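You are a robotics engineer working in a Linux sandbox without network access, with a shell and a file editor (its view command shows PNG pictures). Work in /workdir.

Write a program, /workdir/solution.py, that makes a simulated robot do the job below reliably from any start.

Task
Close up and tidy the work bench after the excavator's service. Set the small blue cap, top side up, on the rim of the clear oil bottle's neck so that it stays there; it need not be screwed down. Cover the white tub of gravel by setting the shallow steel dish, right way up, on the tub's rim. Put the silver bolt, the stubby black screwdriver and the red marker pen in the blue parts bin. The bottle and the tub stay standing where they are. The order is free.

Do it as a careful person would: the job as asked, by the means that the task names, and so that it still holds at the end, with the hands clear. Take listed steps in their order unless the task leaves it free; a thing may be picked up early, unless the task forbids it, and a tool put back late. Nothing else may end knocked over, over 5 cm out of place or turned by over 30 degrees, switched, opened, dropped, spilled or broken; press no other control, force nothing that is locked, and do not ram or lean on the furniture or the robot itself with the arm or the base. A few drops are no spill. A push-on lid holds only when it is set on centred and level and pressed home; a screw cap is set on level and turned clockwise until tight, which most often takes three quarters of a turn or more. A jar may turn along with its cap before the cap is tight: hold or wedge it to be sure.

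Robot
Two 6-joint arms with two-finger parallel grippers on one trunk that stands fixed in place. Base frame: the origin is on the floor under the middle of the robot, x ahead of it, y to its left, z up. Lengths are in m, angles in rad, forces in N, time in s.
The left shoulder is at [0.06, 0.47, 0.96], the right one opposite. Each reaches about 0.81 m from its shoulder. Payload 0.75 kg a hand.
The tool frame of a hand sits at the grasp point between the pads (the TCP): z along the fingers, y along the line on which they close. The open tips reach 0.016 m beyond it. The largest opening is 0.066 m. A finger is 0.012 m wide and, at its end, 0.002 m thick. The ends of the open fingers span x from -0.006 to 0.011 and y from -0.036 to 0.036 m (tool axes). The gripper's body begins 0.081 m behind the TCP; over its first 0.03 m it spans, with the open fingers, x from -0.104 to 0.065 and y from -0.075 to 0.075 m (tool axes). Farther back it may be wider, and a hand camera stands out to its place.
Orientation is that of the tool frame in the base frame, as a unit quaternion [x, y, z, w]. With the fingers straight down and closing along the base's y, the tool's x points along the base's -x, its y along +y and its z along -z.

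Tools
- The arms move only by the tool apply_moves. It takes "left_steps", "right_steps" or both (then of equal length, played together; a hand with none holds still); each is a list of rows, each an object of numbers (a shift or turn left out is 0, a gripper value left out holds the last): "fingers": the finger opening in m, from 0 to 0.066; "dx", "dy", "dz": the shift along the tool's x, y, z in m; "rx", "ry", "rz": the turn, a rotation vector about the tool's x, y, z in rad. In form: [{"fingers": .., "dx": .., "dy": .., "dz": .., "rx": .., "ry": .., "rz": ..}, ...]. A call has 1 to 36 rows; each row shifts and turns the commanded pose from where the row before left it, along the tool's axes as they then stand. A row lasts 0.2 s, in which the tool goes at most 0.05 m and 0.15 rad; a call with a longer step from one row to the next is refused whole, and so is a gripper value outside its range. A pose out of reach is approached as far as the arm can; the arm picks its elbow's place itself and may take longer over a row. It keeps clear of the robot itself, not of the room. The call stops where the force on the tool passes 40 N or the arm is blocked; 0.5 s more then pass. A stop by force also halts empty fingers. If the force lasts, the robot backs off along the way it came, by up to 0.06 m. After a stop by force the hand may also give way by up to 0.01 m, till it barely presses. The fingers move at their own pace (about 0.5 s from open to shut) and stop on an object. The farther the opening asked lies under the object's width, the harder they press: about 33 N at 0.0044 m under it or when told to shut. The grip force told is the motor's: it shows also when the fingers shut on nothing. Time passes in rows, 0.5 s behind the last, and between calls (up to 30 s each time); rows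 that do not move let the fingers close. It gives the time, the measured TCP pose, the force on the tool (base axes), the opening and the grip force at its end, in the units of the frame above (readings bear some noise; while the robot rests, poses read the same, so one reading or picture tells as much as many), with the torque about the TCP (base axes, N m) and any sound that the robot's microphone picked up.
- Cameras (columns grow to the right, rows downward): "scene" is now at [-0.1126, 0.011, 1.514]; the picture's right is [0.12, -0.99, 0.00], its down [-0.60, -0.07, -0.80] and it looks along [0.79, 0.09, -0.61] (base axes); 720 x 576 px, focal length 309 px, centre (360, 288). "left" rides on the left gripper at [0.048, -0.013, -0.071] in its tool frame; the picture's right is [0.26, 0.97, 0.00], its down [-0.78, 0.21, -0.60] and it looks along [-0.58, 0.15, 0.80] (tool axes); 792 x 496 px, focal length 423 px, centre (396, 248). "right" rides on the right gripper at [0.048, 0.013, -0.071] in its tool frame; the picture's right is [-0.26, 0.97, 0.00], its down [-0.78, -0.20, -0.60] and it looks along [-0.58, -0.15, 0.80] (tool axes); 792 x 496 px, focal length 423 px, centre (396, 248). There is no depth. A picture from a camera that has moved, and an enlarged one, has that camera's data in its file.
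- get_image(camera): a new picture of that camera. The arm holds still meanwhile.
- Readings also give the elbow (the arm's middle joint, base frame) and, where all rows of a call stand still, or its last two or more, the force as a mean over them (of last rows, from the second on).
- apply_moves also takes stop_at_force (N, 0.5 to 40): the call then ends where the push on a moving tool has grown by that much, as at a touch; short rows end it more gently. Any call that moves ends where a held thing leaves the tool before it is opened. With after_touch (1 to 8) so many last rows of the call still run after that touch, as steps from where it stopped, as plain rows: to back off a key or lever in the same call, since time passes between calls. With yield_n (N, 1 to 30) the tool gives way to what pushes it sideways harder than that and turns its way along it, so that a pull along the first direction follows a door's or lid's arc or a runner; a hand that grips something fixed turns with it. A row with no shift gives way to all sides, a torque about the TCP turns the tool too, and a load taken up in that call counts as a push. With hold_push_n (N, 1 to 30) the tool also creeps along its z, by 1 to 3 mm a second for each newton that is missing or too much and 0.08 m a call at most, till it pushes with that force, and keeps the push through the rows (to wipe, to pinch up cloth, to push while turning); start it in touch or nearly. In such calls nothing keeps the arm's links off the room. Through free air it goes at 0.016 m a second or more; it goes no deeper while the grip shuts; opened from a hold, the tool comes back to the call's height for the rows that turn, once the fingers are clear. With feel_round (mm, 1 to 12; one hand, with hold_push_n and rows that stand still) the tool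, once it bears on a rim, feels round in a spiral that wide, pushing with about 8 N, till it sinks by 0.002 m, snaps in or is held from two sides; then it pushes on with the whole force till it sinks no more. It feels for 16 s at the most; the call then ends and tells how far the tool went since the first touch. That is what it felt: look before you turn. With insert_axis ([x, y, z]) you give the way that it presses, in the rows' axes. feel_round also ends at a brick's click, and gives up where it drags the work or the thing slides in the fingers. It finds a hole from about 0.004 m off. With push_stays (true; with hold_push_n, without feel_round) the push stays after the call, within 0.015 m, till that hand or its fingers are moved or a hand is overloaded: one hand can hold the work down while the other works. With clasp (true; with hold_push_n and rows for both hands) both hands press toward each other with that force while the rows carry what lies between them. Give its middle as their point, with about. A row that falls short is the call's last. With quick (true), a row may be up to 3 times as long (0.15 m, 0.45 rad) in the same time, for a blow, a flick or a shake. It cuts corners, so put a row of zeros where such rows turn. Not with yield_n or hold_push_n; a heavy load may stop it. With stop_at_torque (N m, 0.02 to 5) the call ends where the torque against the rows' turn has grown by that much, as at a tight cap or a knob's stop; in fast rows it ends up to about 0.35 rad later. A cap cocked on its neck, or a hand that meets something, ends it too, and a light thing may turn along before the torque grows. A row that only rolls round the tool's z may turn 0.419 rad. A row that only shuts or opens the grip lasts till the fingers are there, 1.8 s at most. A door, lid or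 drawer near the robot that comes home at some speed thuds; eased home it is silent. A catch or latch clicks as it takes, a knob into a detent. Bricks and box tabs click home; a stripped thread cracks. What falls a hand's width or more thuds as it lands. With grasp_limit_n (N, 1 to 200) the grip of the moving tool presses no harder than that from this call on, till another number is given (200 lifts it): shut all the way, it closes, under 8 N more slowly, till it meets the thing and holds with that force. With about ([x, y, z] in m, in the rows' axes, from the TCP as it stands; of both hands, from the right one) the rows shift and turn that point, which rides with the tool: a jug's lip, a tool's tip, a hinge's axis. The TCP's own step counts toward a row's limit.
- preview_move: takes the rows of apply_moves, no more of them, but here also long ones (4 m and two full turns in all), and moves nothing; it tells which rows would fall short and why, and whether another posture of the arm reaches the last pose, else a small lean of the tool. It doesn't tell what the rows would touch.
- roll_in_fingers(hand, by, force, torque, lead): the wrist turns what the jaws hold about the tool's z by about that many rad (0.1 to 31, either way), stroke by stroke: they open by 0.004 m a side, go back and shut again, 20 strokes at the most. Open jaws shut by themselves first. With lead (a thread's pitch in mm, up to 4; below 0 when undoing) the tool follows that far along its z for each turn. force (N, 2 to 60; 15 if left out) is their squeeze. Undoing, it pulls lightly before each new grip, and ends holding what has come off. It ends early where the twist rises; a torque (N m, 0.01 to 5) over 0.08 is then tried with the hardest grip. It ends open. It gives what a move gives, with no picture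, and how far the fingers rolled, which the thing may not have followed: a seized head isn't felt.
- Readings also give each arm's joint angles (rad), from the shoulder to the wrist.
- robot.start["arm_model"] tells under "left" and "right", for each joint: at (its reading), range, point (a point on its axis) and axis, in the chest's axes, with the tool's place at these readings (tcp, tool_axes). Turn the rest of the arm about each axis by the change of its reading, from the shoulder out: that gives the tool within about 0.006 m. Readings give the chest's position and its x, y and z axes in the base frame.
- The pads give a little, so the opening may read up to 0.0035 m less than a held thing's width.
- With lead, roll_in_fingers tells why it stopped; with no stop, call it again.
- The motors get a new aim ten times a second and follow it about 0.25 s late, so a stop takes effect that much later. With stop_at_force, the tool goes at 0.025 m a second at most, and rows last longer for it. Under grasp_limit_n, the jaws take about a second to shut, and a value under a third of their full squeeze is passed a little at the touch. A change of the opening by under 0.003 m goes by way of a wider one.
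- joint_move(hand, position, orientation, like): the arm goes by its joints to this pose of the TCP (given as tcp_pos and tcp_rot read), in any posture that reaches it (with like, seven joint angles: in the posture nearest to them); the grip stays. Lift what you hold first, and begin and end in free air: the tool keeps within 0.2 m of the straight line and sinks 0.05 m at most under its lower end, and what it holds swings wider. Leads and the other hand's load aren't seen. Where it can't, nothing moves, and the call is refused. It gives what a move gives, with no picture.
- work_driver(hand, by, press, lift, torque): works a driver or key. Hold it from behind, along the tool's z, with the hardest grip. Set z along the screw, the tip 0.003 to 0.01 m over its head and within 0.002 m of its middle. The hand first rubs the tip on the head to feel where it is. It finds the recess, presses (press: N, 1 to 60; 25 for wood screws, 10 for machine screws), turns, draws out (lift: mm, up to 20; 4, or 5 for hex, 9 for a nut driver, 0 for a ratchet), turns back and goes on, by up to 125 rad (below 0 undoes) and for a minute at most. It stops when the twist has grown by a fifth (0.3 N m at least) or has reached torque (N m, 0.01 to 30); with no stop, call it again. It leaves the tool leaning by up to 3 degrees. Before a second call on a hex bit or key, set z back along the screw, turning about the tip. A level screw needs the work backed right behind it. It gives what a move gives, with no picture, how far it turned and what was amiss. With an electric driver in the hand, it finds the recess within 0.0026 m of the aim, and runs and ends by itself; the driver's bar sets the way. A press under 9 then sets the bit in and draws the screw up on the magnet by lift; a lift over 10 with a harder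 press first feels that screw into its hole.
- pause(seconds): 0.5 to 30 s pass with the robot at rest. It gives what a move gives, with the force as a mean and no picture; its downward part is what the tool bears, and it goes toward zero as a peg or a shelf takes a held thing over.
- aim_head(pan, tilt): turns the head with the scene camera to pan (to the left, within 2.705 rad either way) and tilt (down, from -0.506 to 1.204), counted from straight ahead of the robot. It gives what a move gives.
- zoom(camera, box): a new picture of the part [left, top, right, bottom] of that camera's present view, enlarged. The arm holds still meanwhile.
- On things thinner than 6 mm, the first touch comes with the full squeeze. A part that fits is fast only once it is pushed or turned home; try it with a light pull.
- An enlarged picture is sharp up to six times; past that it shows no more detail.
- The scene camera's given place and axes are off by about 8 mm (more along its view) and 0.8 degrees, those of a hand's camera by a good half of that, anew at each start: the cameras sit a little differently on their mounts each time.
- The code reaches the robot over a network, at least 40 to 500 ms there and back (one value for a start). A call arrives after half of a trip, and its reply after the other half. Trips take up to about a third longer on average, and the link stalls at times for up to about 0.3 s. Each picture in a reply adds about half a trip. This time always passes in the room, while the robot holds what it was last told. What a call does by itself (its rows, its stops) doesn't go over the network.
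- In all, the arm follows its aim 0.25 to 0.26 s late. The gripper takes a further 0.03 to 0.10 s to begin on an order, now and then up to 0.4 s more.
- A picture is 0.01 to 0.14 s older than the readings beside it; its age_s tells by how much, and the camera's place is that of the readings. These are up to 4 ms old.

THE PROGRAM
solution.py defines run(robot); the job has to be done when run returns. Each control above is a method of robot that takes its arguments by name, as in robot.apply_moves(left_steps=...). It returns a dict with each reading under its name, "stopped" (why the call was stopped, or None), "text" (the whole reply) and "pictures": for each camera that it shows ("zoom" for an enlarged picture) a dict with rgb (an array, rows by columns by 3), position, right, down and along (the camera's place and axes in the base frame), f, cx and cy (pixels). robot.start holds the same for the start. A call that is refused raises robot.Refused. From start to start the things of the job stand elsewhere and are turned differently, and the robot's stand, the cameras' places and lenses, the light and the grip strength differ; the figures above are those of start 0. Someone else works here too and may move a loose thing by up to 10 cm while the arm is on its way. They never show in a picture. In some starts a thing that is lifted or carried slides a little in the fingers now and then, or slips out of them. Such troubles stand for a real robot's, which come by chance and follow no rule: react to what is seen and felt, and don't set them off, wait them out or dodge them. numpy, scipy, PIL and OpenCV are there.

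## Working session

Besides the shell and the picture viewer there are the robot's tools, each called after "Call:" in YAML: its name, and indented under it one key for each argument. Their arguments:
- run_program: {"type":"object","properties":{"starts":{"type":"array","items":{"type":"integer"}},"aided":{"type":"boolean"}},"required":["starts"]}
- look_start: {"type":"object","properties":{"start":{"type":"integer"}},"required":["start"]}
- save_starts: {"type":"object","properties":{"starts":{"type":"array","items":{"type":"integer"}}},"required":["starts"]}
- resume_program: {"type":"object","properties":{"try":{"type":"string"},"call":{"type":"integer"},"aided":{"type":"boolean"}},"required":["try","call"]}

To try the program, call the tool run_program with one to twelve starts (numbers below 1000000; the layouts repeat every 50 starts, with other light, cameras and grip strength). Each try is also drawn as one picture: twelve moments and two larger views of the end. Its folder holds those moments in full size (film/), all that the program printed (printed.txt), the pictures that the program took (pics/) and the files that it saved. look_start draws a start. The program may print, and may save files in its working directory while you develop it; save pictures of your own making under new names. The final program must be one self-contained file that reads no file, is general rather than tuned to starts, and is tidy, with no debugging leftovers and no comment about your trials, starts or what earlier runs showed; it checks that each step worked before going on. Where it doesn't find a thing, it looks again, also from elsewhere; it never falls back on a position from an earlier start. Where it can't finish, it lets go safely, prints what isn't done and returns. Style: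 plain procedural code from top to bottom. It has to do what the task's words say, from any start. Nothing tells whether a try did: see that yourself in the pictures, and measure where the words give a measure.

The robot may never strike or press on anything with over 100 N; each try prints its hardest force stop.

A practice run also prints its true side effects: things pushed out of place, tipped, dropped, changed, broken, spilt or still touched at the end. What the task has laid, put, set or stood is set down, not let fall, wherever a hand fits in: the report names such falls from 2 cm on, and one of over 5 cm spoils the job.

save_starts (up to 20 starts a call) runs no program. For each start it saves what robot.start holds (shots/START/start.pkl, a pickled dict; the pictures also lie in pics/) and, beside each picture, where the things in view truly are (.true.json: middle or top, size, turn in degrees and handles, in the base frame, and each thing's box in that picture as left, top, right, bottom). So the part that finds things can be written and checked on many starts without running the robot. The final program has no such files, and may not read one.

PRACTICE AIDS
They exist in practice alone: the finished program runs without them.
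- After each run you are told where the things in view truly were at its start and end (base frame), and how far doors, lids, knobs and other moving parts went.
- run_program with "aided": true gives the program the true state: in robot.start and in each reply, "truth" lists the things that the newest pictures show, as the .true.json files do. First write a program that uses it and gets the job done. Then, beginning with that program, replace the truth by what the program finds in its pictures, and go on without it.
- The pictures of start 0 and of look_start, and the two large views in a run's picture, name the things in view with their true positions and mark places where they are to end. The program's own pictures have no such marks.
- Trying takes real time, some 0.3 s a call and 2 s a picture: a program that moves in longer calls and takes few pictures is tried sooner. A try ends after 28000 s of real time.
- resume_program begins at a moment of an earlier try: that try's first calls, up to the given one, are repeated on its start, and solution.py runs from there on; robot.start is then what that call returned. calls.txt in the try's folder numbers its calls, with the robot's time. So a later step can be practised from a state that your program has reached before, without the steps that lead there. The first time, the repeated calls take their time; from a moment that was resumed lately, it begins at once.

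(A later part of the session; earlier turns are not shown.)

```bash
cd /workdir && cat parts/p5_plan.py
```

```text
# ---------------------------------------------------------------- planning

# Points on the undersides of gripper and arm.
GRIPPER = np.concatenate([
    block((-0.018, 0.018, 2), (-0.075, 0.075, 19), (-0.076, -0.076, 1)),
    block((-0.006, 0.006, 2), (-0.075, 0.075, 7), (-0.076, -0.076, 1)),
    block((-0.024, 0.024, 2), (-0.075, 0.075, 7), (-0.098, -0.098, 1)),
    block((-0.047, 0, 6), (-0.024, 0.024, 4), (0, 0, 1)) @ turn(1, 0.436).T + [-0.061, 0, -0.114],
    block((-0.052, -0.03, 4), (-0.024, 0.024, 3), (-0.108, -0.108, 1)),
    block((-0.115, -0.045, 3), (-0.024, 0.024, 3), (-0.118, -0.118, 1)),
    block((-0.028, 0.028, 2), (-0.032, 0.032, 2), (-0.11, -0.22, 8))])
CAMERA_BODY = block((-0.012, 0.016, 4), (-0.01, 0.01, 3), (0.002, -0.016, 2))
FOREARM_BODY = block((-0.04, 0.32, 19), (-0.042, 0.042, 3), (-0.04, -0.04, 1))
FINGER_EDGES = np.concatenate([FINGER[:4] + share * (FINGER[4:] - FINGER[:4]) for share in np.linspace(0, 1.2, 7)]
                              + [KNUCKLE[3::5]])
NO_LOAD = np.zeros((0, 3))
# How things are gripped: the fingers' opening before and on the thing, height of the fingertips, turn round
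# the thing, span along it, distance from its axis, slope of the gripped wall, the hand's bank, its most pitch,
# and what it costs to lift the thing and to set it down with a stretched arm.
GRIP_FIELDS = ("opening", "width", "tips", "round", "along", "radius", "slope", "bank", "pitch", "strain")
GRIPS = {name: SimpleNamespace(**dict(zip(GRIP_FIELDS, row))) for name, row in {
    "cap": (0.052, (0.028, 0.036), 0.0025, np.pi, (0, 0), 0, 0, 0, -0.25, (6, 6)),
    "dish": (0.04, (0.0012, 0.008), 0.016, np.pi, (0, 0), 0.0675, 0.33, 0, 0.85, (1200, 150)),
    "marker": (0.034, (0.012, 0.021), 0.001, 0.5, (-0.02, 0.02), 0, 0, 0.36, 0.85, (10, 10)),
    "screwdriver": (0.05, (0.024, 0.039), 0.002, 0.5, (-0.028, -0.018), 0, 0, 0.42, 0.85, (10, 10)),
    "bolt": (0.026, (0.005, 0.02), 0.0005, 0.9, (-0.008, 0.002), 0, 0, 0.33, 0.85, (10, 10)),
    "bin": (0.04, (0.0012, 0.014), 0.1, np.pi, (-0.05, 0.05), 0.071, 0, 0, 0.85, (20, 20))}.items()}
# From how far, and at what slant, a hand's camera looks at each goal.
LOOKS = {"bin": (0.32, 0.0), "tub": (0.25, 0.5), "bottle": (0.17, 0.6)}
# Margins round the things, and what it costs to come within each.
MARGINS, MARGIN_COSTS = np.array([0.004, 0.007, 0.011, 0.017, 0.026]), np.array([30, 12, 2.5, 1, 0.5])
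FLOOR_CORNER, FLOOR_CELL, FLOOR_SHAPE = np.array([0.1, -0.85]), 0.002, (450, 850)
EASY, TIGHT, BLOCKED = 12.0, 24.0, 45.0
LIFT, MOST_FALL, SLIDE = 0.04, 0.042, 0.036
# The wrist stays this far ahead of the waist's axis; near that axis the arm would swing round.
WRIST_AHEAD = 0.16


def height_map(things, bench=True):
    """For each cell of the bench and each margin, the height under which a point is within that margin."""
    heights = np.zeros(FLOOR_SHAPE + MARGINS.shape, np.float32) + np.float32(BENCH_Z + MARGINS if bench else 0)
    for name, pose in things.items():
        first = np.clip((pose[:2, 3] - 0.17 - FLOOR_CORNER) / FLOOR_CELL, 0, np.subtract(FLOOR_SHAPE, 170)).astype(int)
        points = FLOOR_CORNER + (first + np.moveaxis(np.mgrid[:170, :170], 0, -1) + 0.5) * FLOOR_CELL
        window = heights[first[0]:first[0] + 170, first[1]:first[1] + 170]
        for prism in PRISMS[name]:
            near = beside(prism, pose, points)[..., None] < MARGINS
            window[:] = np.maximum(window, near * (pose[2, 3] + prism[5] + MARGINS))
    return heights


def free_space(things, touching=()):
    """Height maps for the arm, and for fingers and load, which may come near what is named in touching."""
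    rest = {name: pose for name, pose in things.items() if name not in touching}
    return SimpleNamespace(arm=height_map(things), fingers=height_map(rest, "bench" not in touching))


def headroom(heights, points):
    """How far sets of points stay above a height map, for each margin."""
    cells = [(points[..., k] - np.float32(FLOOR_CORNER[k])) / FLOOR_CELL for k in (0, 1)]
    rows, columns = (np.clip(cells[k], 0, FLOOR_SHAPE[k] - 1).astype(np.int32) for k in (0, 1))
    under = heights.reshape(-1, len(MARGINS)).take(np.moveaxis(rows * FLOOR_SHAPE[1] + columns, -1, 0), 0)
    return (np.moveaxis(points[..., 2], -1, 0)[..., None] - under).min(0)


def crowding(space, hand, ways, gap, load=NO_LOAD):
    """Cost of how near an arm comes to things in ways (rows of postures), with a load's points in its tool's axes."""
    _, fore, _, tool = (pose.astype(np.float32) for pose in link_frames(hand, np.nan_to_num(ways)))
    fingers = np.concatenate([finger_points(FINGER_EDGES, side, np.expand_dims(gap, (-2, -1))) for side in (-1, 1)], -2)
    body = np.r_[GRIPPER, CAMERA_BODY + MOUNT[hand][:3, 3]]
    parts = [(space.arm, fore, FOREARM_BODY), (space.arm, tool, body), (space.fingers, tool, fingers)]
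    if load.size:
        parts.append((space.fingers, tool, load[..., None, :, :]))
    room = np.min([headroom(heights, carry(pose, np.float32(points))) for heights, pose, points in parts], 0).min(-2)
    return np.clip(-room / 0.004, 0, 1) @ MARGIN_COSTS + 1000 * excess(-room[..., 0]) + 0 * ways.sum((-2, -1))


def awkwardness(hand, q, strain=6):
    """Cost of postures: near a joint's limit, stretched, with the wrist far rolled or the hand far tilted."""
    room = np.minimum(q - JOINT_LOW, JOINT_HIGH - q)
    return ((2 * excess(1 - room / 0.3) ** 2).sum(-1) + 0.3 * q[..., 3] ** 2 + 0.03 * q[..., 5] ** 2
            + strain * excess(STRETCHED - q[..., 2]) ** 2 + 2.4 * (1 + tool_at(hand, q)[..., 2, 2]))


def grip_box(name):
    grip = GRIPS[name]
    return [-1, -1, -0.85, -1, grip.along[0]], [1, 1, grip.pitch, 1, grip.along[1]]


def past_middle(numbers):
    """Numbers from -1 to 1, of which the middle half count as zero."""
    return np.sign(numbers) * excess(2 * np.abs(numbers) - 1)


def grips_for(name, numbers):
    """Grips on a thing: the tool's pose in its axes before and after the fingers shut, their opening and a cost.

    The numbers are the turn round the thing, side, pitch, bank and place along it.
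    A rod that is taken askew needs a wider opening, and turns square to the fingers as they shut."""
    grip, (angle, side, pitch, bank, along) = GRIPS[name], numbers.T
    angle = grip.round * (past_middle(angle) if name in RODS else np.round(angle) if name == "bin" else angle)
    skew = angle * (name in RODS)
    opening = (grip.opening + 0.012 * np.sin(np.abs(skew))) / np.cos(skew)
    bank = grip.bank * grip.opening / opening * past_middle(bank)
    axes = turn(0, bank - grip.slope) @ turn(2, np.where(side > 0, np.pi, 0)) @ turn(1, np.pi + pitch)
    tips = fingertips(0 * opening if grip.slope else opening) - PAD
    pad = np.stack(np.broadcast_arrays(0, grip.radius, grip.tips - (tips * axes[:, None, 2]).sum(-1).min(-1)), -1)
    square = frame(pad - axes @ PAD, axes)
    seen_edge_on = excess(-0.35 - pitch) * (name == "dish")
    cost = 12 * np.abs(skew) + 4 * np.abs(bank) + 15 * bank ** 2 + 10 * seen_edge_on
    before, after = standing(along, 0, angle, 0) @ square, standing(along, 0, angle - skew, 0) @ square
    return SimpleNamespace(grip=before, hold=after, opening=opening, cost=cost)


def fingertips(gap):
    return np.concatenate([finger_points(FINGER[:2], side, np.expand_dims(gap, -1)) for side in (-1, 1)], -2)


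def arc(hand, tool, heights):
    """Postures at some heights over poses of the tool, from where the shoulder alone brings it down."""
    return at_height(hand, joints_for(hand, tool)[..., None, :], tool[..., None, 2, 3] + heights)


def before_grip(hand, tool):
    """The posture from which the hand's camera has a last look at what is to be gripped."""
    offset = tool[..., :3, :3] @ [0.008, 0, -0.045]
    offset[..., 2] = np.maximum(offset[..., 2], LIFT)
    return joints_for(hand, shifted(tool, offset))


def grip_cost(S, name, space, hand, tool, opening):
    """Cost of gripping a thing at some poses of the tool; postures that have failed before are shunned."""
    ways = np.concatenate([arc(hand, tool, [0, 0.025]), before_grip(hand, tool)[:, None]], 1)
    failures = sum(8 * np.exp(-(length(ways[:, 0, :5] - q[:5]) / 0.3) ** 2) for q in S.failures[hand])
    return awkwardness(hand, ways, GRIPS[name].strain[0]).mean(1) + crowding(space, hand, ways, opening) + failures


def goal_box(goal):
    """Range of x, y, turn, roll, tilt and gap over the seat, where a thing is set down."""
    if goal == "bin":
        return [-0.1, -0.06, -np.pi, -0.6, -0.8, 0.002], [0.1, 0.06, np.pi, 0.6, 0.8, 0.04]
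    if goal == "bench":
        return [0.3, -0.55, -np.pi, 0, 0, 0], [0.66, 0.4, np.pi, 0, 0, 0]
    return [0, 0, -np.pi, 0, 0, 0], [0, 0, np.pi, 0, 0, 0]


def goal_poses(S, name, goal, numbers):
    x, y, yaw, roll, tilt, gap = numbers.T
    axes = turn(1, tilt) @ turn(0, roll)
    poses = standing(x, y, yaw) @ frame([0, 0, 0], axes)
    if goal != "bench":
        poses = S.things[goal] @ poses
    poses[:, 2, 3] = SEAT_Z[goal] + gap - (surface_points(name) @ axes[:, 2].T).min(0)
    return poses


def middle_of(name):
    """The point of a thing round which its weight lies."""
    return np.array([[np.mean(GRIPS[name].along), 0, AXIS_HEIGHT.get(name, 0)]])


def fall_height(name, goal, poses):
    """How far a thing's middle sinks when it is let go."""
    return carry(poses, middle_of(name))[..., 0, 2] - middle_of(name)[0, 2] - SEAT_Z[goal]


def bare_room(S, name):
    """For each cell of the map, how far round it the bench is bare or covered by this thing alone."""
    shown = on_level(S.map.camera, project(S.map.camera, carry(S.sources[name], surface_points(name))))
    hull = cv2.convexHull(((MAP_CORNER - shown[:, :2]) / CELL)[:, ::-1].astype(np.int32))
    own = morph(cv2.fillConvexPoly(np.zeros(MAP_SHAPE, np.uint8), hull, 1), cv2.MORPH_DILATE, 31)
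    bare = morph((S.map.bare | own) & S.map.bench, cv2.MORPH_CLOSE, 25)
    return cv2.distanceTransform(bare.astype(np.uint8), cv2.DIST_L2, 5) * CELL


def goal_space(S, name, goal):
    # What lies loose in the bin may be brushed, so it counts as lower than it is.
    things = {other: shifted(pose, -0.012 * UP * (support(S, other) == "bin"))
              for other, pose in others(S, name).items()}
    space = free_space(things, ("bench",) if goal == "bin" else ("bench", goal))
    space.room = bare_room(S, name) if goal == "bench" else None
    return space


def goal_cost(S, space, hand, name, goal, holds, numbers):
    poses, opening = goal_poses(S, name, goal, numbers), GRIPS[name].opening
    tool, cost = poses @ holds, 0.5 * numbers[:, 3] ** 2 + numbers[:, 4] ** 2
    if goal == "bin":
        fall = fall_height(name, goal, poses)
        tips = carry(tool, fingertips(opening))
        cost += (fall / 0.014) ** 2 + 400 * excess(fall - 0.015) + 3000 * excess(fall + 0.005 - MOST_FALL)
        cost += 3000 * excess(SEAT_Z[goal] + 0.002 - tips[..., 2].min(-1))
        inside = carry(np.linalg.inv(S.things[goal]), np.concatenate([tips, carry(poses, surface_points(name))], -2))
        cost += 20000 * excess(np.abs(inside[..., :2]) - BIN_INSIDE).max((-2, -1))
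    if goal == "bench":
        room = map_value(space.room, poses[:, :3, 3]) - length(surface_points(name)[:, :2]).max()
        cost += 100 * excess(0.04 - room) + 3000 * excess(0.005 - room)
    ways = arc(hand, tool, [0, 0.035, 0.07, 0.105] if goal == "bin" else [0, LIFT])
    load = carry(np.linalg.inv(holds), surface_points(name))
    return cost + awkwardness(hand, ways[:, 0], GRIPS[name].strain[1]) + crowding(space, hand, ways, opening, load)


def plan_transfer(S, hand, name, goal, pick=True, then=None, like=None):
    """The best grip and place for taking a thing to a goal, from where another transfer may go on.

    The numbers searched are five for the grip, six for the place and the turn of the next grip."""
    here, there = free_space(S.things, ("bench", name, support(S, name))), goal_space(S, name, goal)

    def gripping(numbers):
        grips = grips_for(name, numbers[:, :5])
        tools = [(here, hand, S.things[name] @ grips.grip, grips.opening)] if pick else []
        if then:
            lying = goal_poses(S, name, goal, numbers[:, 5:11]) @ standing(0, 0, numbers[:, 11], 0)
            tools.append((there, then.hand, lying @ then.grip, then.opening))
        return tools

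    def placing(numbers):
        grips = grips_for(name, numbers[:, :5])
        return grips.cost + goal_cost(S, there, hand, name, goal, grips.hold, numbers[:, 5:11])

    def reach_there(numbers):
        holds = grips_for(name, numbers[:, :5]).hold
        return joints_for(hand, goal_poses(S, name, goal, numbers[:, 5:11]) @ holds).sum(1)

    def reach_here(numbers):
        postures = [joints_for(arm, tool) + before_grip(arm, tool) for _, arm, tool, _ in gripping(numbers)]
        return np.hstack([numbers, *postures]).sum(1)

    def cost(numbers):
        return placing(numbers) + sum(grip_cost(S, name, *each) for each in gripping(numbers))

    free_turn = np.pi if then and name not in RODS else 0
    low, high = (a + b + [c] for a, b, c in zip(grip_box(name), goal_box(goal), (-free_turn, free_turn)))
    tries = random_tries(low, high, 100000 if then else 40000)
    tries = tries[np.isfinite(batched(reach_there, tries))]
    tries = tries[np.isfinite(batched(reach_here, tries))][:12000 if goal in ("bin", "bench") else 2000]
    if len(tries) > 2000:
        tries = tries[np.argsort(batched(placing, tries))[:2000]]
    if like:
        tries = np.r_[tries, [like.numbers]]
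    numbers, total = search(cost, tries, low, high, 64 if goal == "bin" else 16)
    best = grips_for(name, numbers[None, :5])
    return SimpleNamespace(name=name, hand=hand, goal=goal, cost=total, numbers=numbers, then=then,
                           grip=best.grip[0], hold=best.hold[0], opening=best.opening[0],
                           target=goal_poses(S, name, goal, numbers[None, 5:11])[0])


def choose_transfer(S, name):
    """Straight to the goal if that goes well, or else by way of a free spot on the bench."""
    goal = GOALS[name]
    hands = sorted(HANDS, key=lambda hand: length(S.things[goal][:2, 3] - SHOULDER[hand][:2]))
    plans = [plan_transfer(S, hands[0], name, goal)]
    if plans[0].cost > (10 if goal == "bin" else 1):
        plans.append(plan_transfer(S, hands[1], name, goal))
    if min(plan.cost for plan in plans) > EASY:
        ideal = plan_transfer(S, hands[0], name, goal, pick=False)
        plans.append(plan_transfer(S, hands[0], name, goal, like=ideal))
        detour = ideal.cost + 8 * (1 + S.detours[name])
        for hand in hands:
            if min(plan.cost for plan in plans) > detour:
                plans.append(plan_transfer(S, hand, name, "bench", then=ideal))
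                plans[-1].cost += detour
    return min(plans, key=lambda plan: plan.cost)


def cost_among(S, name, things):
    """What the transfer of a thing would cost if things stood otherwise."""
    return choose_transfer(SimpleNamespace(**{**vars(S), "things": things}), name).cost


def all_else_done(S, name):
    """How things will stand when only one of them is left to do."""
    things = {other: pose for other, pose in S.things.items() if other == name or other not in GOALS}
    for other, goal in GOALS.items():
        if other != name and other not in RODS and goal in things:
            things[other] = standing(*things[goal][:2, 3], 0, SEAT_Z[goal])
    return things


def plan_slide(S, name):
    """A grip on the top of one of the bin's long walls, for sliding the bin a little away from a thing."""
    pose, space, (low, high) = S.things["bin"], free_space(S.things, ("bench", "bin")), grip_box("bin")
    hand = min(HANDS, key=lambda hand: length(pose[:2, 3] - SHOULDER[hand][:2]))
    place = carry(np.linalg.inv(pose) @ S.things[name], middle_of(name))[0, :2]
    shift = SLIDE * pose[:3, :2] @ unit(np.clip(place, -BIN_HALF, BIN_HALF) - place)

    def cost(numbers):
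        grips, ends = grips_for("bin", numbers), (pose, shifted(pose, shift))
        return sum(grip_cost(S, "bin", space, hand, end @ grips.grip, grips.opening) for end in ends)

    numbers, total = search(cost, random_tries(low, high, 2000), low, high, 16)
    best = grips_for("bin", numbers[None])
    return SimpleNamespace(name="bin", hand=hand, cost=total, grip=best.grip[0], opening=best.opening[0], shift=shift)


def plan_placing(S, plan):
    """The best place at the goal for a thing as it now sits in the fingers."""
    space, (low, high) = goal_space(S, plan.name, plan.goal), goal_box(plan.goal)
    if plan.then:
        low, high = plan.numbers[5:11] - [0.02, 0.02, 0.1, 0, 0, 0], plan.numbers[5:11] + [0.02, 0.02, 0.1, 0, 0, 0]
    wide = plan.goal in ("bin", "bench") and not plan.then
    tries = np.r_[random_tries(low, high, 6000 if wide else 300), [np.clip(plan.numbers[5:11], low, high)]]

    def cost(numbers):
        turning = 1 - np.cos(numbers[:, 2] - plan.numbers[7])
        return turning + goal_cost(S, space, plan.hand, plan.name, plan.goal, plan.hold, numbers)

    numbers, total = search(cost, tries, low, high, 32 if wide else 4)
    if total > BLOCKED:
        raise Trouble(f"no way to set the {plan.name} down as it is held")
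    plan.numbers[5:11], plan.target = numbers, goal_poses(S, plan.name, plan.goal, numbers[None])[0]


def plan_way(S, hand, goal):
    """Two postures by way of which an arm gets to a goal: one over its start, one over its end."""
    space, gap = free_space(S.things), finger_gap(S, hand)

    def passage(a, b, count):
        ways = a[..., None, :] + np.linspace(0, 1, count)[:, None] * (b - a)[..., None, :]
        distance = length(np.diff(tool_at(hand, ways)[..., :3, 3], axis=-2)).sum(-1)
        costs = crowding(space, hand, ways[..., None, :], gap, S.load)
        return distance * (1 + 10 * costs.mean(-1)) + 0.2 * excess(costs.max(-1) - costs[..., [0, -1]].max(-1))

    def over(q):
        higher = [q] + [lifted(hand, q, height) for height in (0.04, 0.08, 0.12, 0.16)]
        vias = raised(np.array(higher), np.array([0, 0.1, 0.2, 0.35, 0.55])[:, None]).reshape(-1, 6)
        reach = (link_frames(hand, vias)[2][:, :3, 3] - SHOULDER[hand]) @ heading(q[0])
        return vias[(vias[:, 1] >= min(q[1], JOINT_LOW[1])) & (reach >= min(reach[0], WRIST_AHEAD))]

    start = true_joints(S, hand)
    first, last = over(start), over(goal)
    costs = (passage(start, first, 12)[:, None] + passage(first[:, None], last, 24) + passage(goal, last, 12))
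    i, j = np.unravel_index(costs.argmin(), costs.shape)
    return first[i], last[j]


def plan_look(S, hand, goal, like):
    """A posture much like another from which the hand's camera sees a goal past the fingers."""
    points = surface_points(goal)
    if goal == "bin":
        points = block((-0.11, 0.11, 5), (-0.07, 0.07, 3), (0, 0, 1))
    points = carry(S.things[goal], points[points[:, 2] > points[:, 2].max() - 0.03])
    contents = [name for name in GOALS if support(S, name) == goal]
    space, screens = free_space(S.things), height_map(others(S, goal, *contents), False)
    camera, blind, (distance, slant) = tool_camera(S, hand), finger_mask(S, hand), LOOKS[goal]
    blind = morph(np.pad(blind, 300, constant_values=True), cv2.MORPH_DILATE, 21)
    depth = cv2.distanceTransform(blind.astype(np.uint8), cv2.DIST_L2, 3)

    def cost(q):
        tool = tool_at(hand, q)
        pixels = project(camera, carry(np.linalg.inv(tool), points)) + 300
        pixels = np.clip(pixels, 0, np.subtract(depth.shape[::-1], 1)).astype(int)
        covered = depth[pixels[..., 1], pixels[..., 0]]
        eye = (tool @ camera.pose)[:, :3, 3]
        rays = points[::3, None] + np.linspace(0.05, 0.8, 12)[:, None] * (eye[:, None, None] - points[::3, None])
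        hidden, away = (headroom(screens, rays)[..., 0] < 0).mean(-1), eye - points.mean(0)
        return ((20 * np.minimum(covered / 20, 1) + covered / 20).mean(-1) + 15 * hidden
                + (np.log(length(away) / distance) / 0.15) ** 2 + ((np.arccos(unit(away)[:, 2]) - slant) / 0.2) ** 2
                + 3 * crowding(space, hand, q[:, None], finger_gap(S, hand)) + awkwardness(hand, q)
                + ((q - like) ** 2) @ [2, 1, 1, 1, 1, 1])

    low, high = np.maximum(like - 0.9, JOINT_LOW + 0.03), np.minimum(like + 0.9, JOINT_HIGH - 0.03)
    return search(cost, random_tries(low, high, 3000), low, high, 16)[0]
```

```bash
cd /workdir && cat parts/p6_job.py
```

```text
# ---------------------------------------------------------------- looking around

# Where the left hand looks at the bench from above: its place, lean and roll. The right hand mirrors it.
SWEEP = (([0.33, 0.42, 1.17], 0, 0), ([0.5, 0.4, 1.17], 0.3, 1.5), ([0.5, 0.1, 1.17], 0.6, -1.0),
         ([0.42, 0.2, 1.17], 0.2, 2.6), ([0.42, 0.25, 1.17], 0.2, -1.4))
UPPER_ARM_BOX = block((-0.04, 0.1, 2), (-0.04, 0.04, 2), (0, 0.34, 2))
FOREARM_BOX = block((-0.04, 0.33, 2), (-0.045, 0.045, 2), (-0.04, 0.04, 2))


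def travel(S, hand, q):
    if not np.isfinite(q).all():
        raise Trouble(f"a place is out of the {hand} arm's reach")
    for posture, pace in zip((*plan_way(S, hand, q), q), (0.5, 1.0, 0.5)):
        move_to(S, hand, posture, pace)


def park(S):
    """Bring both arms out of the way; one that meets something tries again from higher up."""
    for hand in HANDS:
        home = joints_for(hand, frame([0.3, SHOULDER[hand][1], 1.19], pointing(0, 0, 0)))
        if miss(S, hand, home) > 0.02:
            try:
                travel(S, hand, home)
            except Trouble:
                lift(S, hand, LIFT)
                travel(S, hand, home)


def tie_in(S, shot, reach):
    tie = tie_to_map(S, shot, reach)
    if tie:
        S.ties.append(tie)
        refit_calibration(S)


def look(S, hand):
    """A view from a hand's camera, which also betters the calibration."""
    shot = hand_shot(S, hand)
    tie_in(S, shot, 15)
    return sight(S, shot)


def glance(S, name):
    """The scene camera's view of a thing's surroundings, without what the arms and their load cover."""
    middle = project(true_camera(S, S.scene), S.things[name][:3, 3] + size_of(name)[2] / 2 * UP)
    left, top = np.clip(middle / 4 + [-90, 72], 0, [540, 432])
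    shot = scene_shot(S, [int(left)], [int(top)])
    for hand in HANDS:
        upper, fore, _, tool = link_frames(hand, true_joints(S, hand))
        fingers = np.concatenate([finger_points(FINGER, side, finger_gap(S, hand)) for side in (-1, 1)])
        for pose, points in ((upper, UPPER_ARM_BOX), (fore, FOREARM_BOX), (tool, GRIPPER), (tool, fingers),
                             (tool, np.r_[S.load, [PAD]])):
            shot.seen &= ~outline_mask(true_camera(S, shot), carry(pose, points), shot.seen.shape, 8)
    return sight(S, shot)


def sweep(S, hand):
    """Shots of a hand's half of the bench from above."""
    side, shots = np.sign(SHOULDER[hand][1]), []
    set_fingers(S, hand, OPEN)
    for place, lean, roll in SWEEP:
        place = np.multiply(place, [1, side, 1])
        move_to(S, hand, joints_for(hand, frame(place, pointing(bearing(hand, place), lean, roll * side))), 1.0)
        shots.append(hand_shot(S, hand))
    park(S)
    return shots


def calibrate(S):
    """Fit the cameras and the arms' joints to one another by the bench's mottling; gives the hands' views."""
    park(S)
    S.reply = S.robot.aim_head(pan=0.0, tilt=0.77)
    S.scene, shots = scene_shot(S), []
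    draw_map(S)
    for hand in HANDS:
        own = sweep(S, hand)
        for shot in own:
            tie_in(S, shot, 60)
        S.fingertips.append(fingertip_pixels(S, own))
        shots += own
    draw_map(S)
    S.ties = [tie for tie in (tie_to_map(S, shot, 6) for shot in shots) if tie]
    refit_calibration(S)
    return [sight(S, shot) for shot in shots]


def survey(S, views=()):
    """With the arms out of the way, see in the scene camera's picture where everything is now."""
    park(S)
    S.scene, S.surveyed = scene_shot(S), S.reply["time"]
    draw_map(S)
    view = sight(S, S.scene)
    for name in LARGE + RODS + ("cap",):
        if name in S.things and support(S, name) != "bin":
            fit = expect(S, view, name)
            if fit.there and support(S, name) == "bench":
                note(S, name, fit.pose)
            elif fit.gone and not find_on_bench(S, [view], name) and support(S, name) == "bench":
                del S.things[name]
        elif name not in S.things and name != S.held and not find_on_bench(S, [view], name):
            find_on_bench(S, views, name)


def inspect(S, goal, hand=None):
    """Look from close by at what lies in or on a goal; a hand that is not there yet goes there and back."""
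    place = S.things[goal][:3, 3] + (SEAT_Z[goal] - BENCH_Z + 0.15) * UP
    arm = hand or min(HANDS, key=lambda arm: length(place - SHOULDER[arm]))
    like = true_joints(S, arm) if hand else solve_joints(arm, frame(place, pointing(bearing(arm, place), 0.4, 0)))
    posture = plan_look(S, arm, goal, np.clip(like, JOINT_LOW, JOINT_HIGH))
    travel(S, arm, posture)
    set_fingers(S, arm, OPEN)
    view = look(S, arm)
    if goal == "bin":
        track(S, view, goal)
        find_in_bin(S, view)
    else:
        find_on_rim(S, view, next(name for name in GOALS if GOALS[name] == goal))
    park(S)


def seek(S, name):
    """Look from elsewhere for a thing that the scene camera does not show."""
    if GOALS.get(name) in S.things:
        inspect(S, GOALS[name])
    if name not in S.things:
        find_on_bench(S, [sight(S, shot) for hand in HANDS for shot in sweep(S, hand)], name)
    if name not in S.things:
        raise Trouble(f"the {name} is nowhere to be seen")


# ---------------------------------------------------------------- moving a thing

def check_grip(S, plan):
    if finger_gap(S, plan.hand) < EMPTY:
        raise Trouble(f"the {plan.name} has slipped out of the fingers")


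def check_unmoved(S, view, name, tolerance):
    fit = expect(S, view, name)
    if fit.gone or fit.there and displacement(name, fit.pose, S.things[name]) > tolerance:
        raise Trouble(f"the {name} has moved")


def grasp(S, plan):
    """Go to a thing, looking at it on the way, and shut the fingers on it."""
    hand, name = plan.hand, plan.name
    set_fingers(S, hand, plan.opening)
    for _ in range(3):
        former = S.things[name]
        space = free_space(S.things, ("bench", name, support(S, name)))
        if not grip_cost(S, name, space, hand, (former @ plan.grip)[None], plan.opening)[0] < BLOCKED:
            raise Trouble(f"the {name} needs another grip")
        travel(S, hand, before_grip(hand, former @ plan.grip))
        if not track(S, look(S, hand), name):
            del S.things[name]
            raise Trouble(f"the {name} is not where it was")
        if displacement(name, S.things[name], former) < 0.006:
            break
    tool = S.things[name] @ plan.grip
    hover(S, hand, tool, PAD)
    check_unmoved(S, sight(S, hand_shot(S, hand)), name, 0.008)
    if lower(S, hand, tool[2, 3], 0.005) > 0.005:
        raise Trouble(f"the fingers do not get down round the {name}")
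    set_fingers(S, hand, 0)
    if not GRIPS[name].width[0] < finger_gap(S, hand) < GRIPS[name].width[1]:
        raise Trouble(f"the {name} is not between the fingers")


def pick_up(S, plan):
    hand, name = plan.hand, plan.name
    grasp(S, plan)
    S.held, S.sources[name] = name, S.things.pop(name)
    plan.hold = shifted(plan.hold, (true_tool(S, hand) - S.sources[name] @ plan.grip)[2, 3] * UP)
    S.load = carry(np.linalg.inv(plan.hold), surface_points(name))
    lift(S, hand, LIFT)
    check_load(S, plan)


def check_load(S, plan):
    """Make sure that a thing is still held; what has to go on a rim is also measured in the fingers."""
    check_grip(S, plan)
    if plan.name not in RODS:
        see_load(S, sight(S, hand_shot(S, plan.hand)), plan)


def drawn_in(hand, tool, distance):
    """A pose a little nearer to the shoulder: a hand that bears on something drifts outward."""
    return shifted(tool, -distance * heading(bearing(hand, tool[:3, 3])))


def centre_cap(S, plan, inward):
    """Steer the hovering cap over the neck, with both in one picture; gives the tool's height at the rim."""
    hand = plan.hand
    for _ in range(4):
        view = sight(S, hand_shot(S, hand))
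        cap, seen = see_load(S, view, plan)
        neck = standing(*S.things["bottle"][:2, 3], 0, SEAT_Z["bottle"] + SINK)
        fit = fit_pose(screened(view, {"cap": cap}), "neck", neck, 0.005 * np.eye(3, 6))
        if not seen or fit.share < 0.15 or fit.score < SEEN_FROM["neck"]:
            raise Trouble("the cap and the neck are not both in sight")
        before = true_tool(S, hand)
        target = drawn_in(hand, shifted(before, fit.pose[:3, 3] - cap[:3, 3]), inward)
        if before[2, 3] < target[2, 3] + 0.001:
            follow(S, hand, at_height(hand, true_joints(S, hand), target[2, 3] + 0.012), 0.4)
        lower(S, hand, target[2, 3] + 0.004, 0.012)
        take_aim(S, hand, target, np.linalg.inv(plan.hold)[:3, 3], 0.0004)
        if length((true_tool(S, hand) - before)[:3, 3]) < 0.001:
            break
    return target[2, 3]


def put_down(S, plan):
    hand, name, goal = plan.hand, plan.name, plan.goal
    if goal not in (*S.things, "bench"):
        raise Trouble(f"the {goal} is out of sight")
    plan_placing(S, plan)
    travel(S, hand, arc(hand, plan.target @ plan.hold, BIN_HEIGHT + 0.015 if goal == "bin" else LIFT + SINK)[0])
    check_load(S, plan)
    tool, middle = plan.target @ plan.hold, np.linalg.inv(plan.hold)[:3, 3]
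    if goal == "bin":
        check_unmoved(S, glance(S, goal), goal, 0.008)
        descend(S, hand, tool, 0.05, middle)
    if goal != "bench":
        check_unmoved(S, glance(S, goal), goal, 0.008)
    if goal in ("bin", "bench"):
        hover(S, hand, tool, middle)
        seated = lower(S, hand, tool[2, 3] - 0.001, 0.005) + fall_height(name, goal, plan.target) < MOST_FALL
    else:
        hover(S, hand, drawn_in(hand, shifted(tool, SINK * UP), 0.0025), middle)
        if name == "cap":
            seated = any(lower(S, hand, centre_cap(S, plan, inward) - 0.006, 0.004) < 0.0025
                         for inward in (0.001, 0.002, 0))
        else:
            seated = 0.002 < lower(S, hand, tool[2, 3] - 0.02, 0.006) < 0.047
    if not seated:
        raise Trouble(f"the {name} does not come to rest where it should")
    check_grip(S, plan)
    let_go(S, plan)
    S.things[name] = plan.target


def let_go(S, plan):
    set_fingers(S, plan.hand, np.clip(finger_gap(S, plan.hand), GRIPS[plan.name].opening, OPEN))
    S.held, S.load = None, NO_LOAD
    lift(S, plan.hand, LIFT)


def deliver(S, plan):
    """Put a held thing at its goal; if that does not work, on a free spot of the bench."""
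    for goal in [plan.goal] * 3 + ["bench"] * 2:
        if goal != plan.goal:
            plan.goal, plan.then = goal, None
        try:
            return put_down(S, plan)
        except Trouble as trouble:
            check_grip(S, plan)
            print(f"Trying again: {trouble}.")
            lift(S, plan.hand, 0.025)
            survey(S)
            check_load(S, plan)
    raise Trouble(f"there is no place for the {plan.name}")


def give_up(S, plan):
    """Empty the hand; what it still holds is set back where it was taken from."""
    try:
        if S.held and finger_gap(S, plan.hand) > EMPTY:
            tool = S.sources[plan.name] @ plan.grip
            travel(S, plan.hand, arc(plan.hand, tool, LIFT)[0])
            lower(S, plan.hand, tool[2, 3], 0.012)
    finally:
        let_go(S, plan)


def transfer(S, plan):
    try:
        pick_up(S, plan)
        deliver(S, plan)
    except Trouble as trouble:
        print(f"Starting over: {trouble}.")
        S.failures[plan.hand].append(solve_joints(plan.hand, S.sources[plan.name] @ plan.grip))
        return give_up(S, plan)
    if plan.goal == "bench":
        S.detours[plan.name] += 1
    else:
        inspect(S, plan.goal, plan.hand)


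def make_room(S, name, cost):
    """Slide the bin away from a part that lies close by its wall, once at the most; tells whether that was tried."""
    if name not in RODS or S.bin_slid:
        return False
    plan = plan_slide(S, name)
    afterwards = {**S.things, "bin": shifted(S.things["bin"], plan.shift)}
    if plan.cost > BLOCKED or cost_among(S, name, afterwards) > 0.7 * min(cost, BLOCKED):
        return False
    try:
        grasp(S, plan)
        S.bin_slid = True
        move_to(S, plan.hand, solve_joints(plan.hand, shifted(true_tool(S, plan.hand), plan.shift)), 0.2, 0.01)
        note(S, "bin", shifted(S.things["bin"], plan.shift))
    finally:
        let_go(S, plan)
    return True


def bring(S, name, may_wait):
    """Get a thing to its goal; it may wait if that is hard, or easier once the others are out of the way."""
    for _ in range(4):
        if S.reply["time"] > S.surveyed:
            survey(S)
        for needed in (GOALS[name], name):
            if needed not in S.things:
                seek(S, needed)
        if is_done(S, name):
            return
        S.sources[name] = S.things[name]
        plan = choose_transfer(S, name)
        if may_wait and plan.cost > EASY:
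            if plan.cost > TIGHT or cost_among(S, name, all_else_done(S, name)) < 0.7 * plan.cost:
                return
        if plan.cost > TIGHT and make_room(S, name, plan.cost):
            continue
        if plan.cost > BLOCKED:
            raise Trouble(f"the {name} is hard to get at")
        transfer(S, plan)


# ---------------------------------------------------------------- the job

def run(robot):
    S = SimpleNamespace(robot=robot, reply=robot.start, lag={hand: np.zeros(6) for hand in HANDS},
                        calibration=np.zeros(len(CALIBRATION_SPREAD)), ties=[], fingertips=[],
                        things={}, sources={}, held=None, load=NO_LOAD, bin_slid=False,
                        detours=dict.fromkeys(GOALS, 0), failures={hand: [] for hand in HANDS})
    try:
        survey(S, calibrate(S))
        for may_wait, name in itertools.product((True, False, False), GOALS):
            try:
                bring(S, name, may_wait)
            except Trouble as trouble:
                print(f"Left for later: {trouble}.")
        park(S)
    except Trouble as trouble:
        print(f"Stopped: {trouble}.")
    undone = [f"the {name} is not at the {goal}" for name, goal in GOALS.items() if not is_done(S, name)]
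    print("Not done: " + "; ".join(undone) + "." if undone else "All done.")
```

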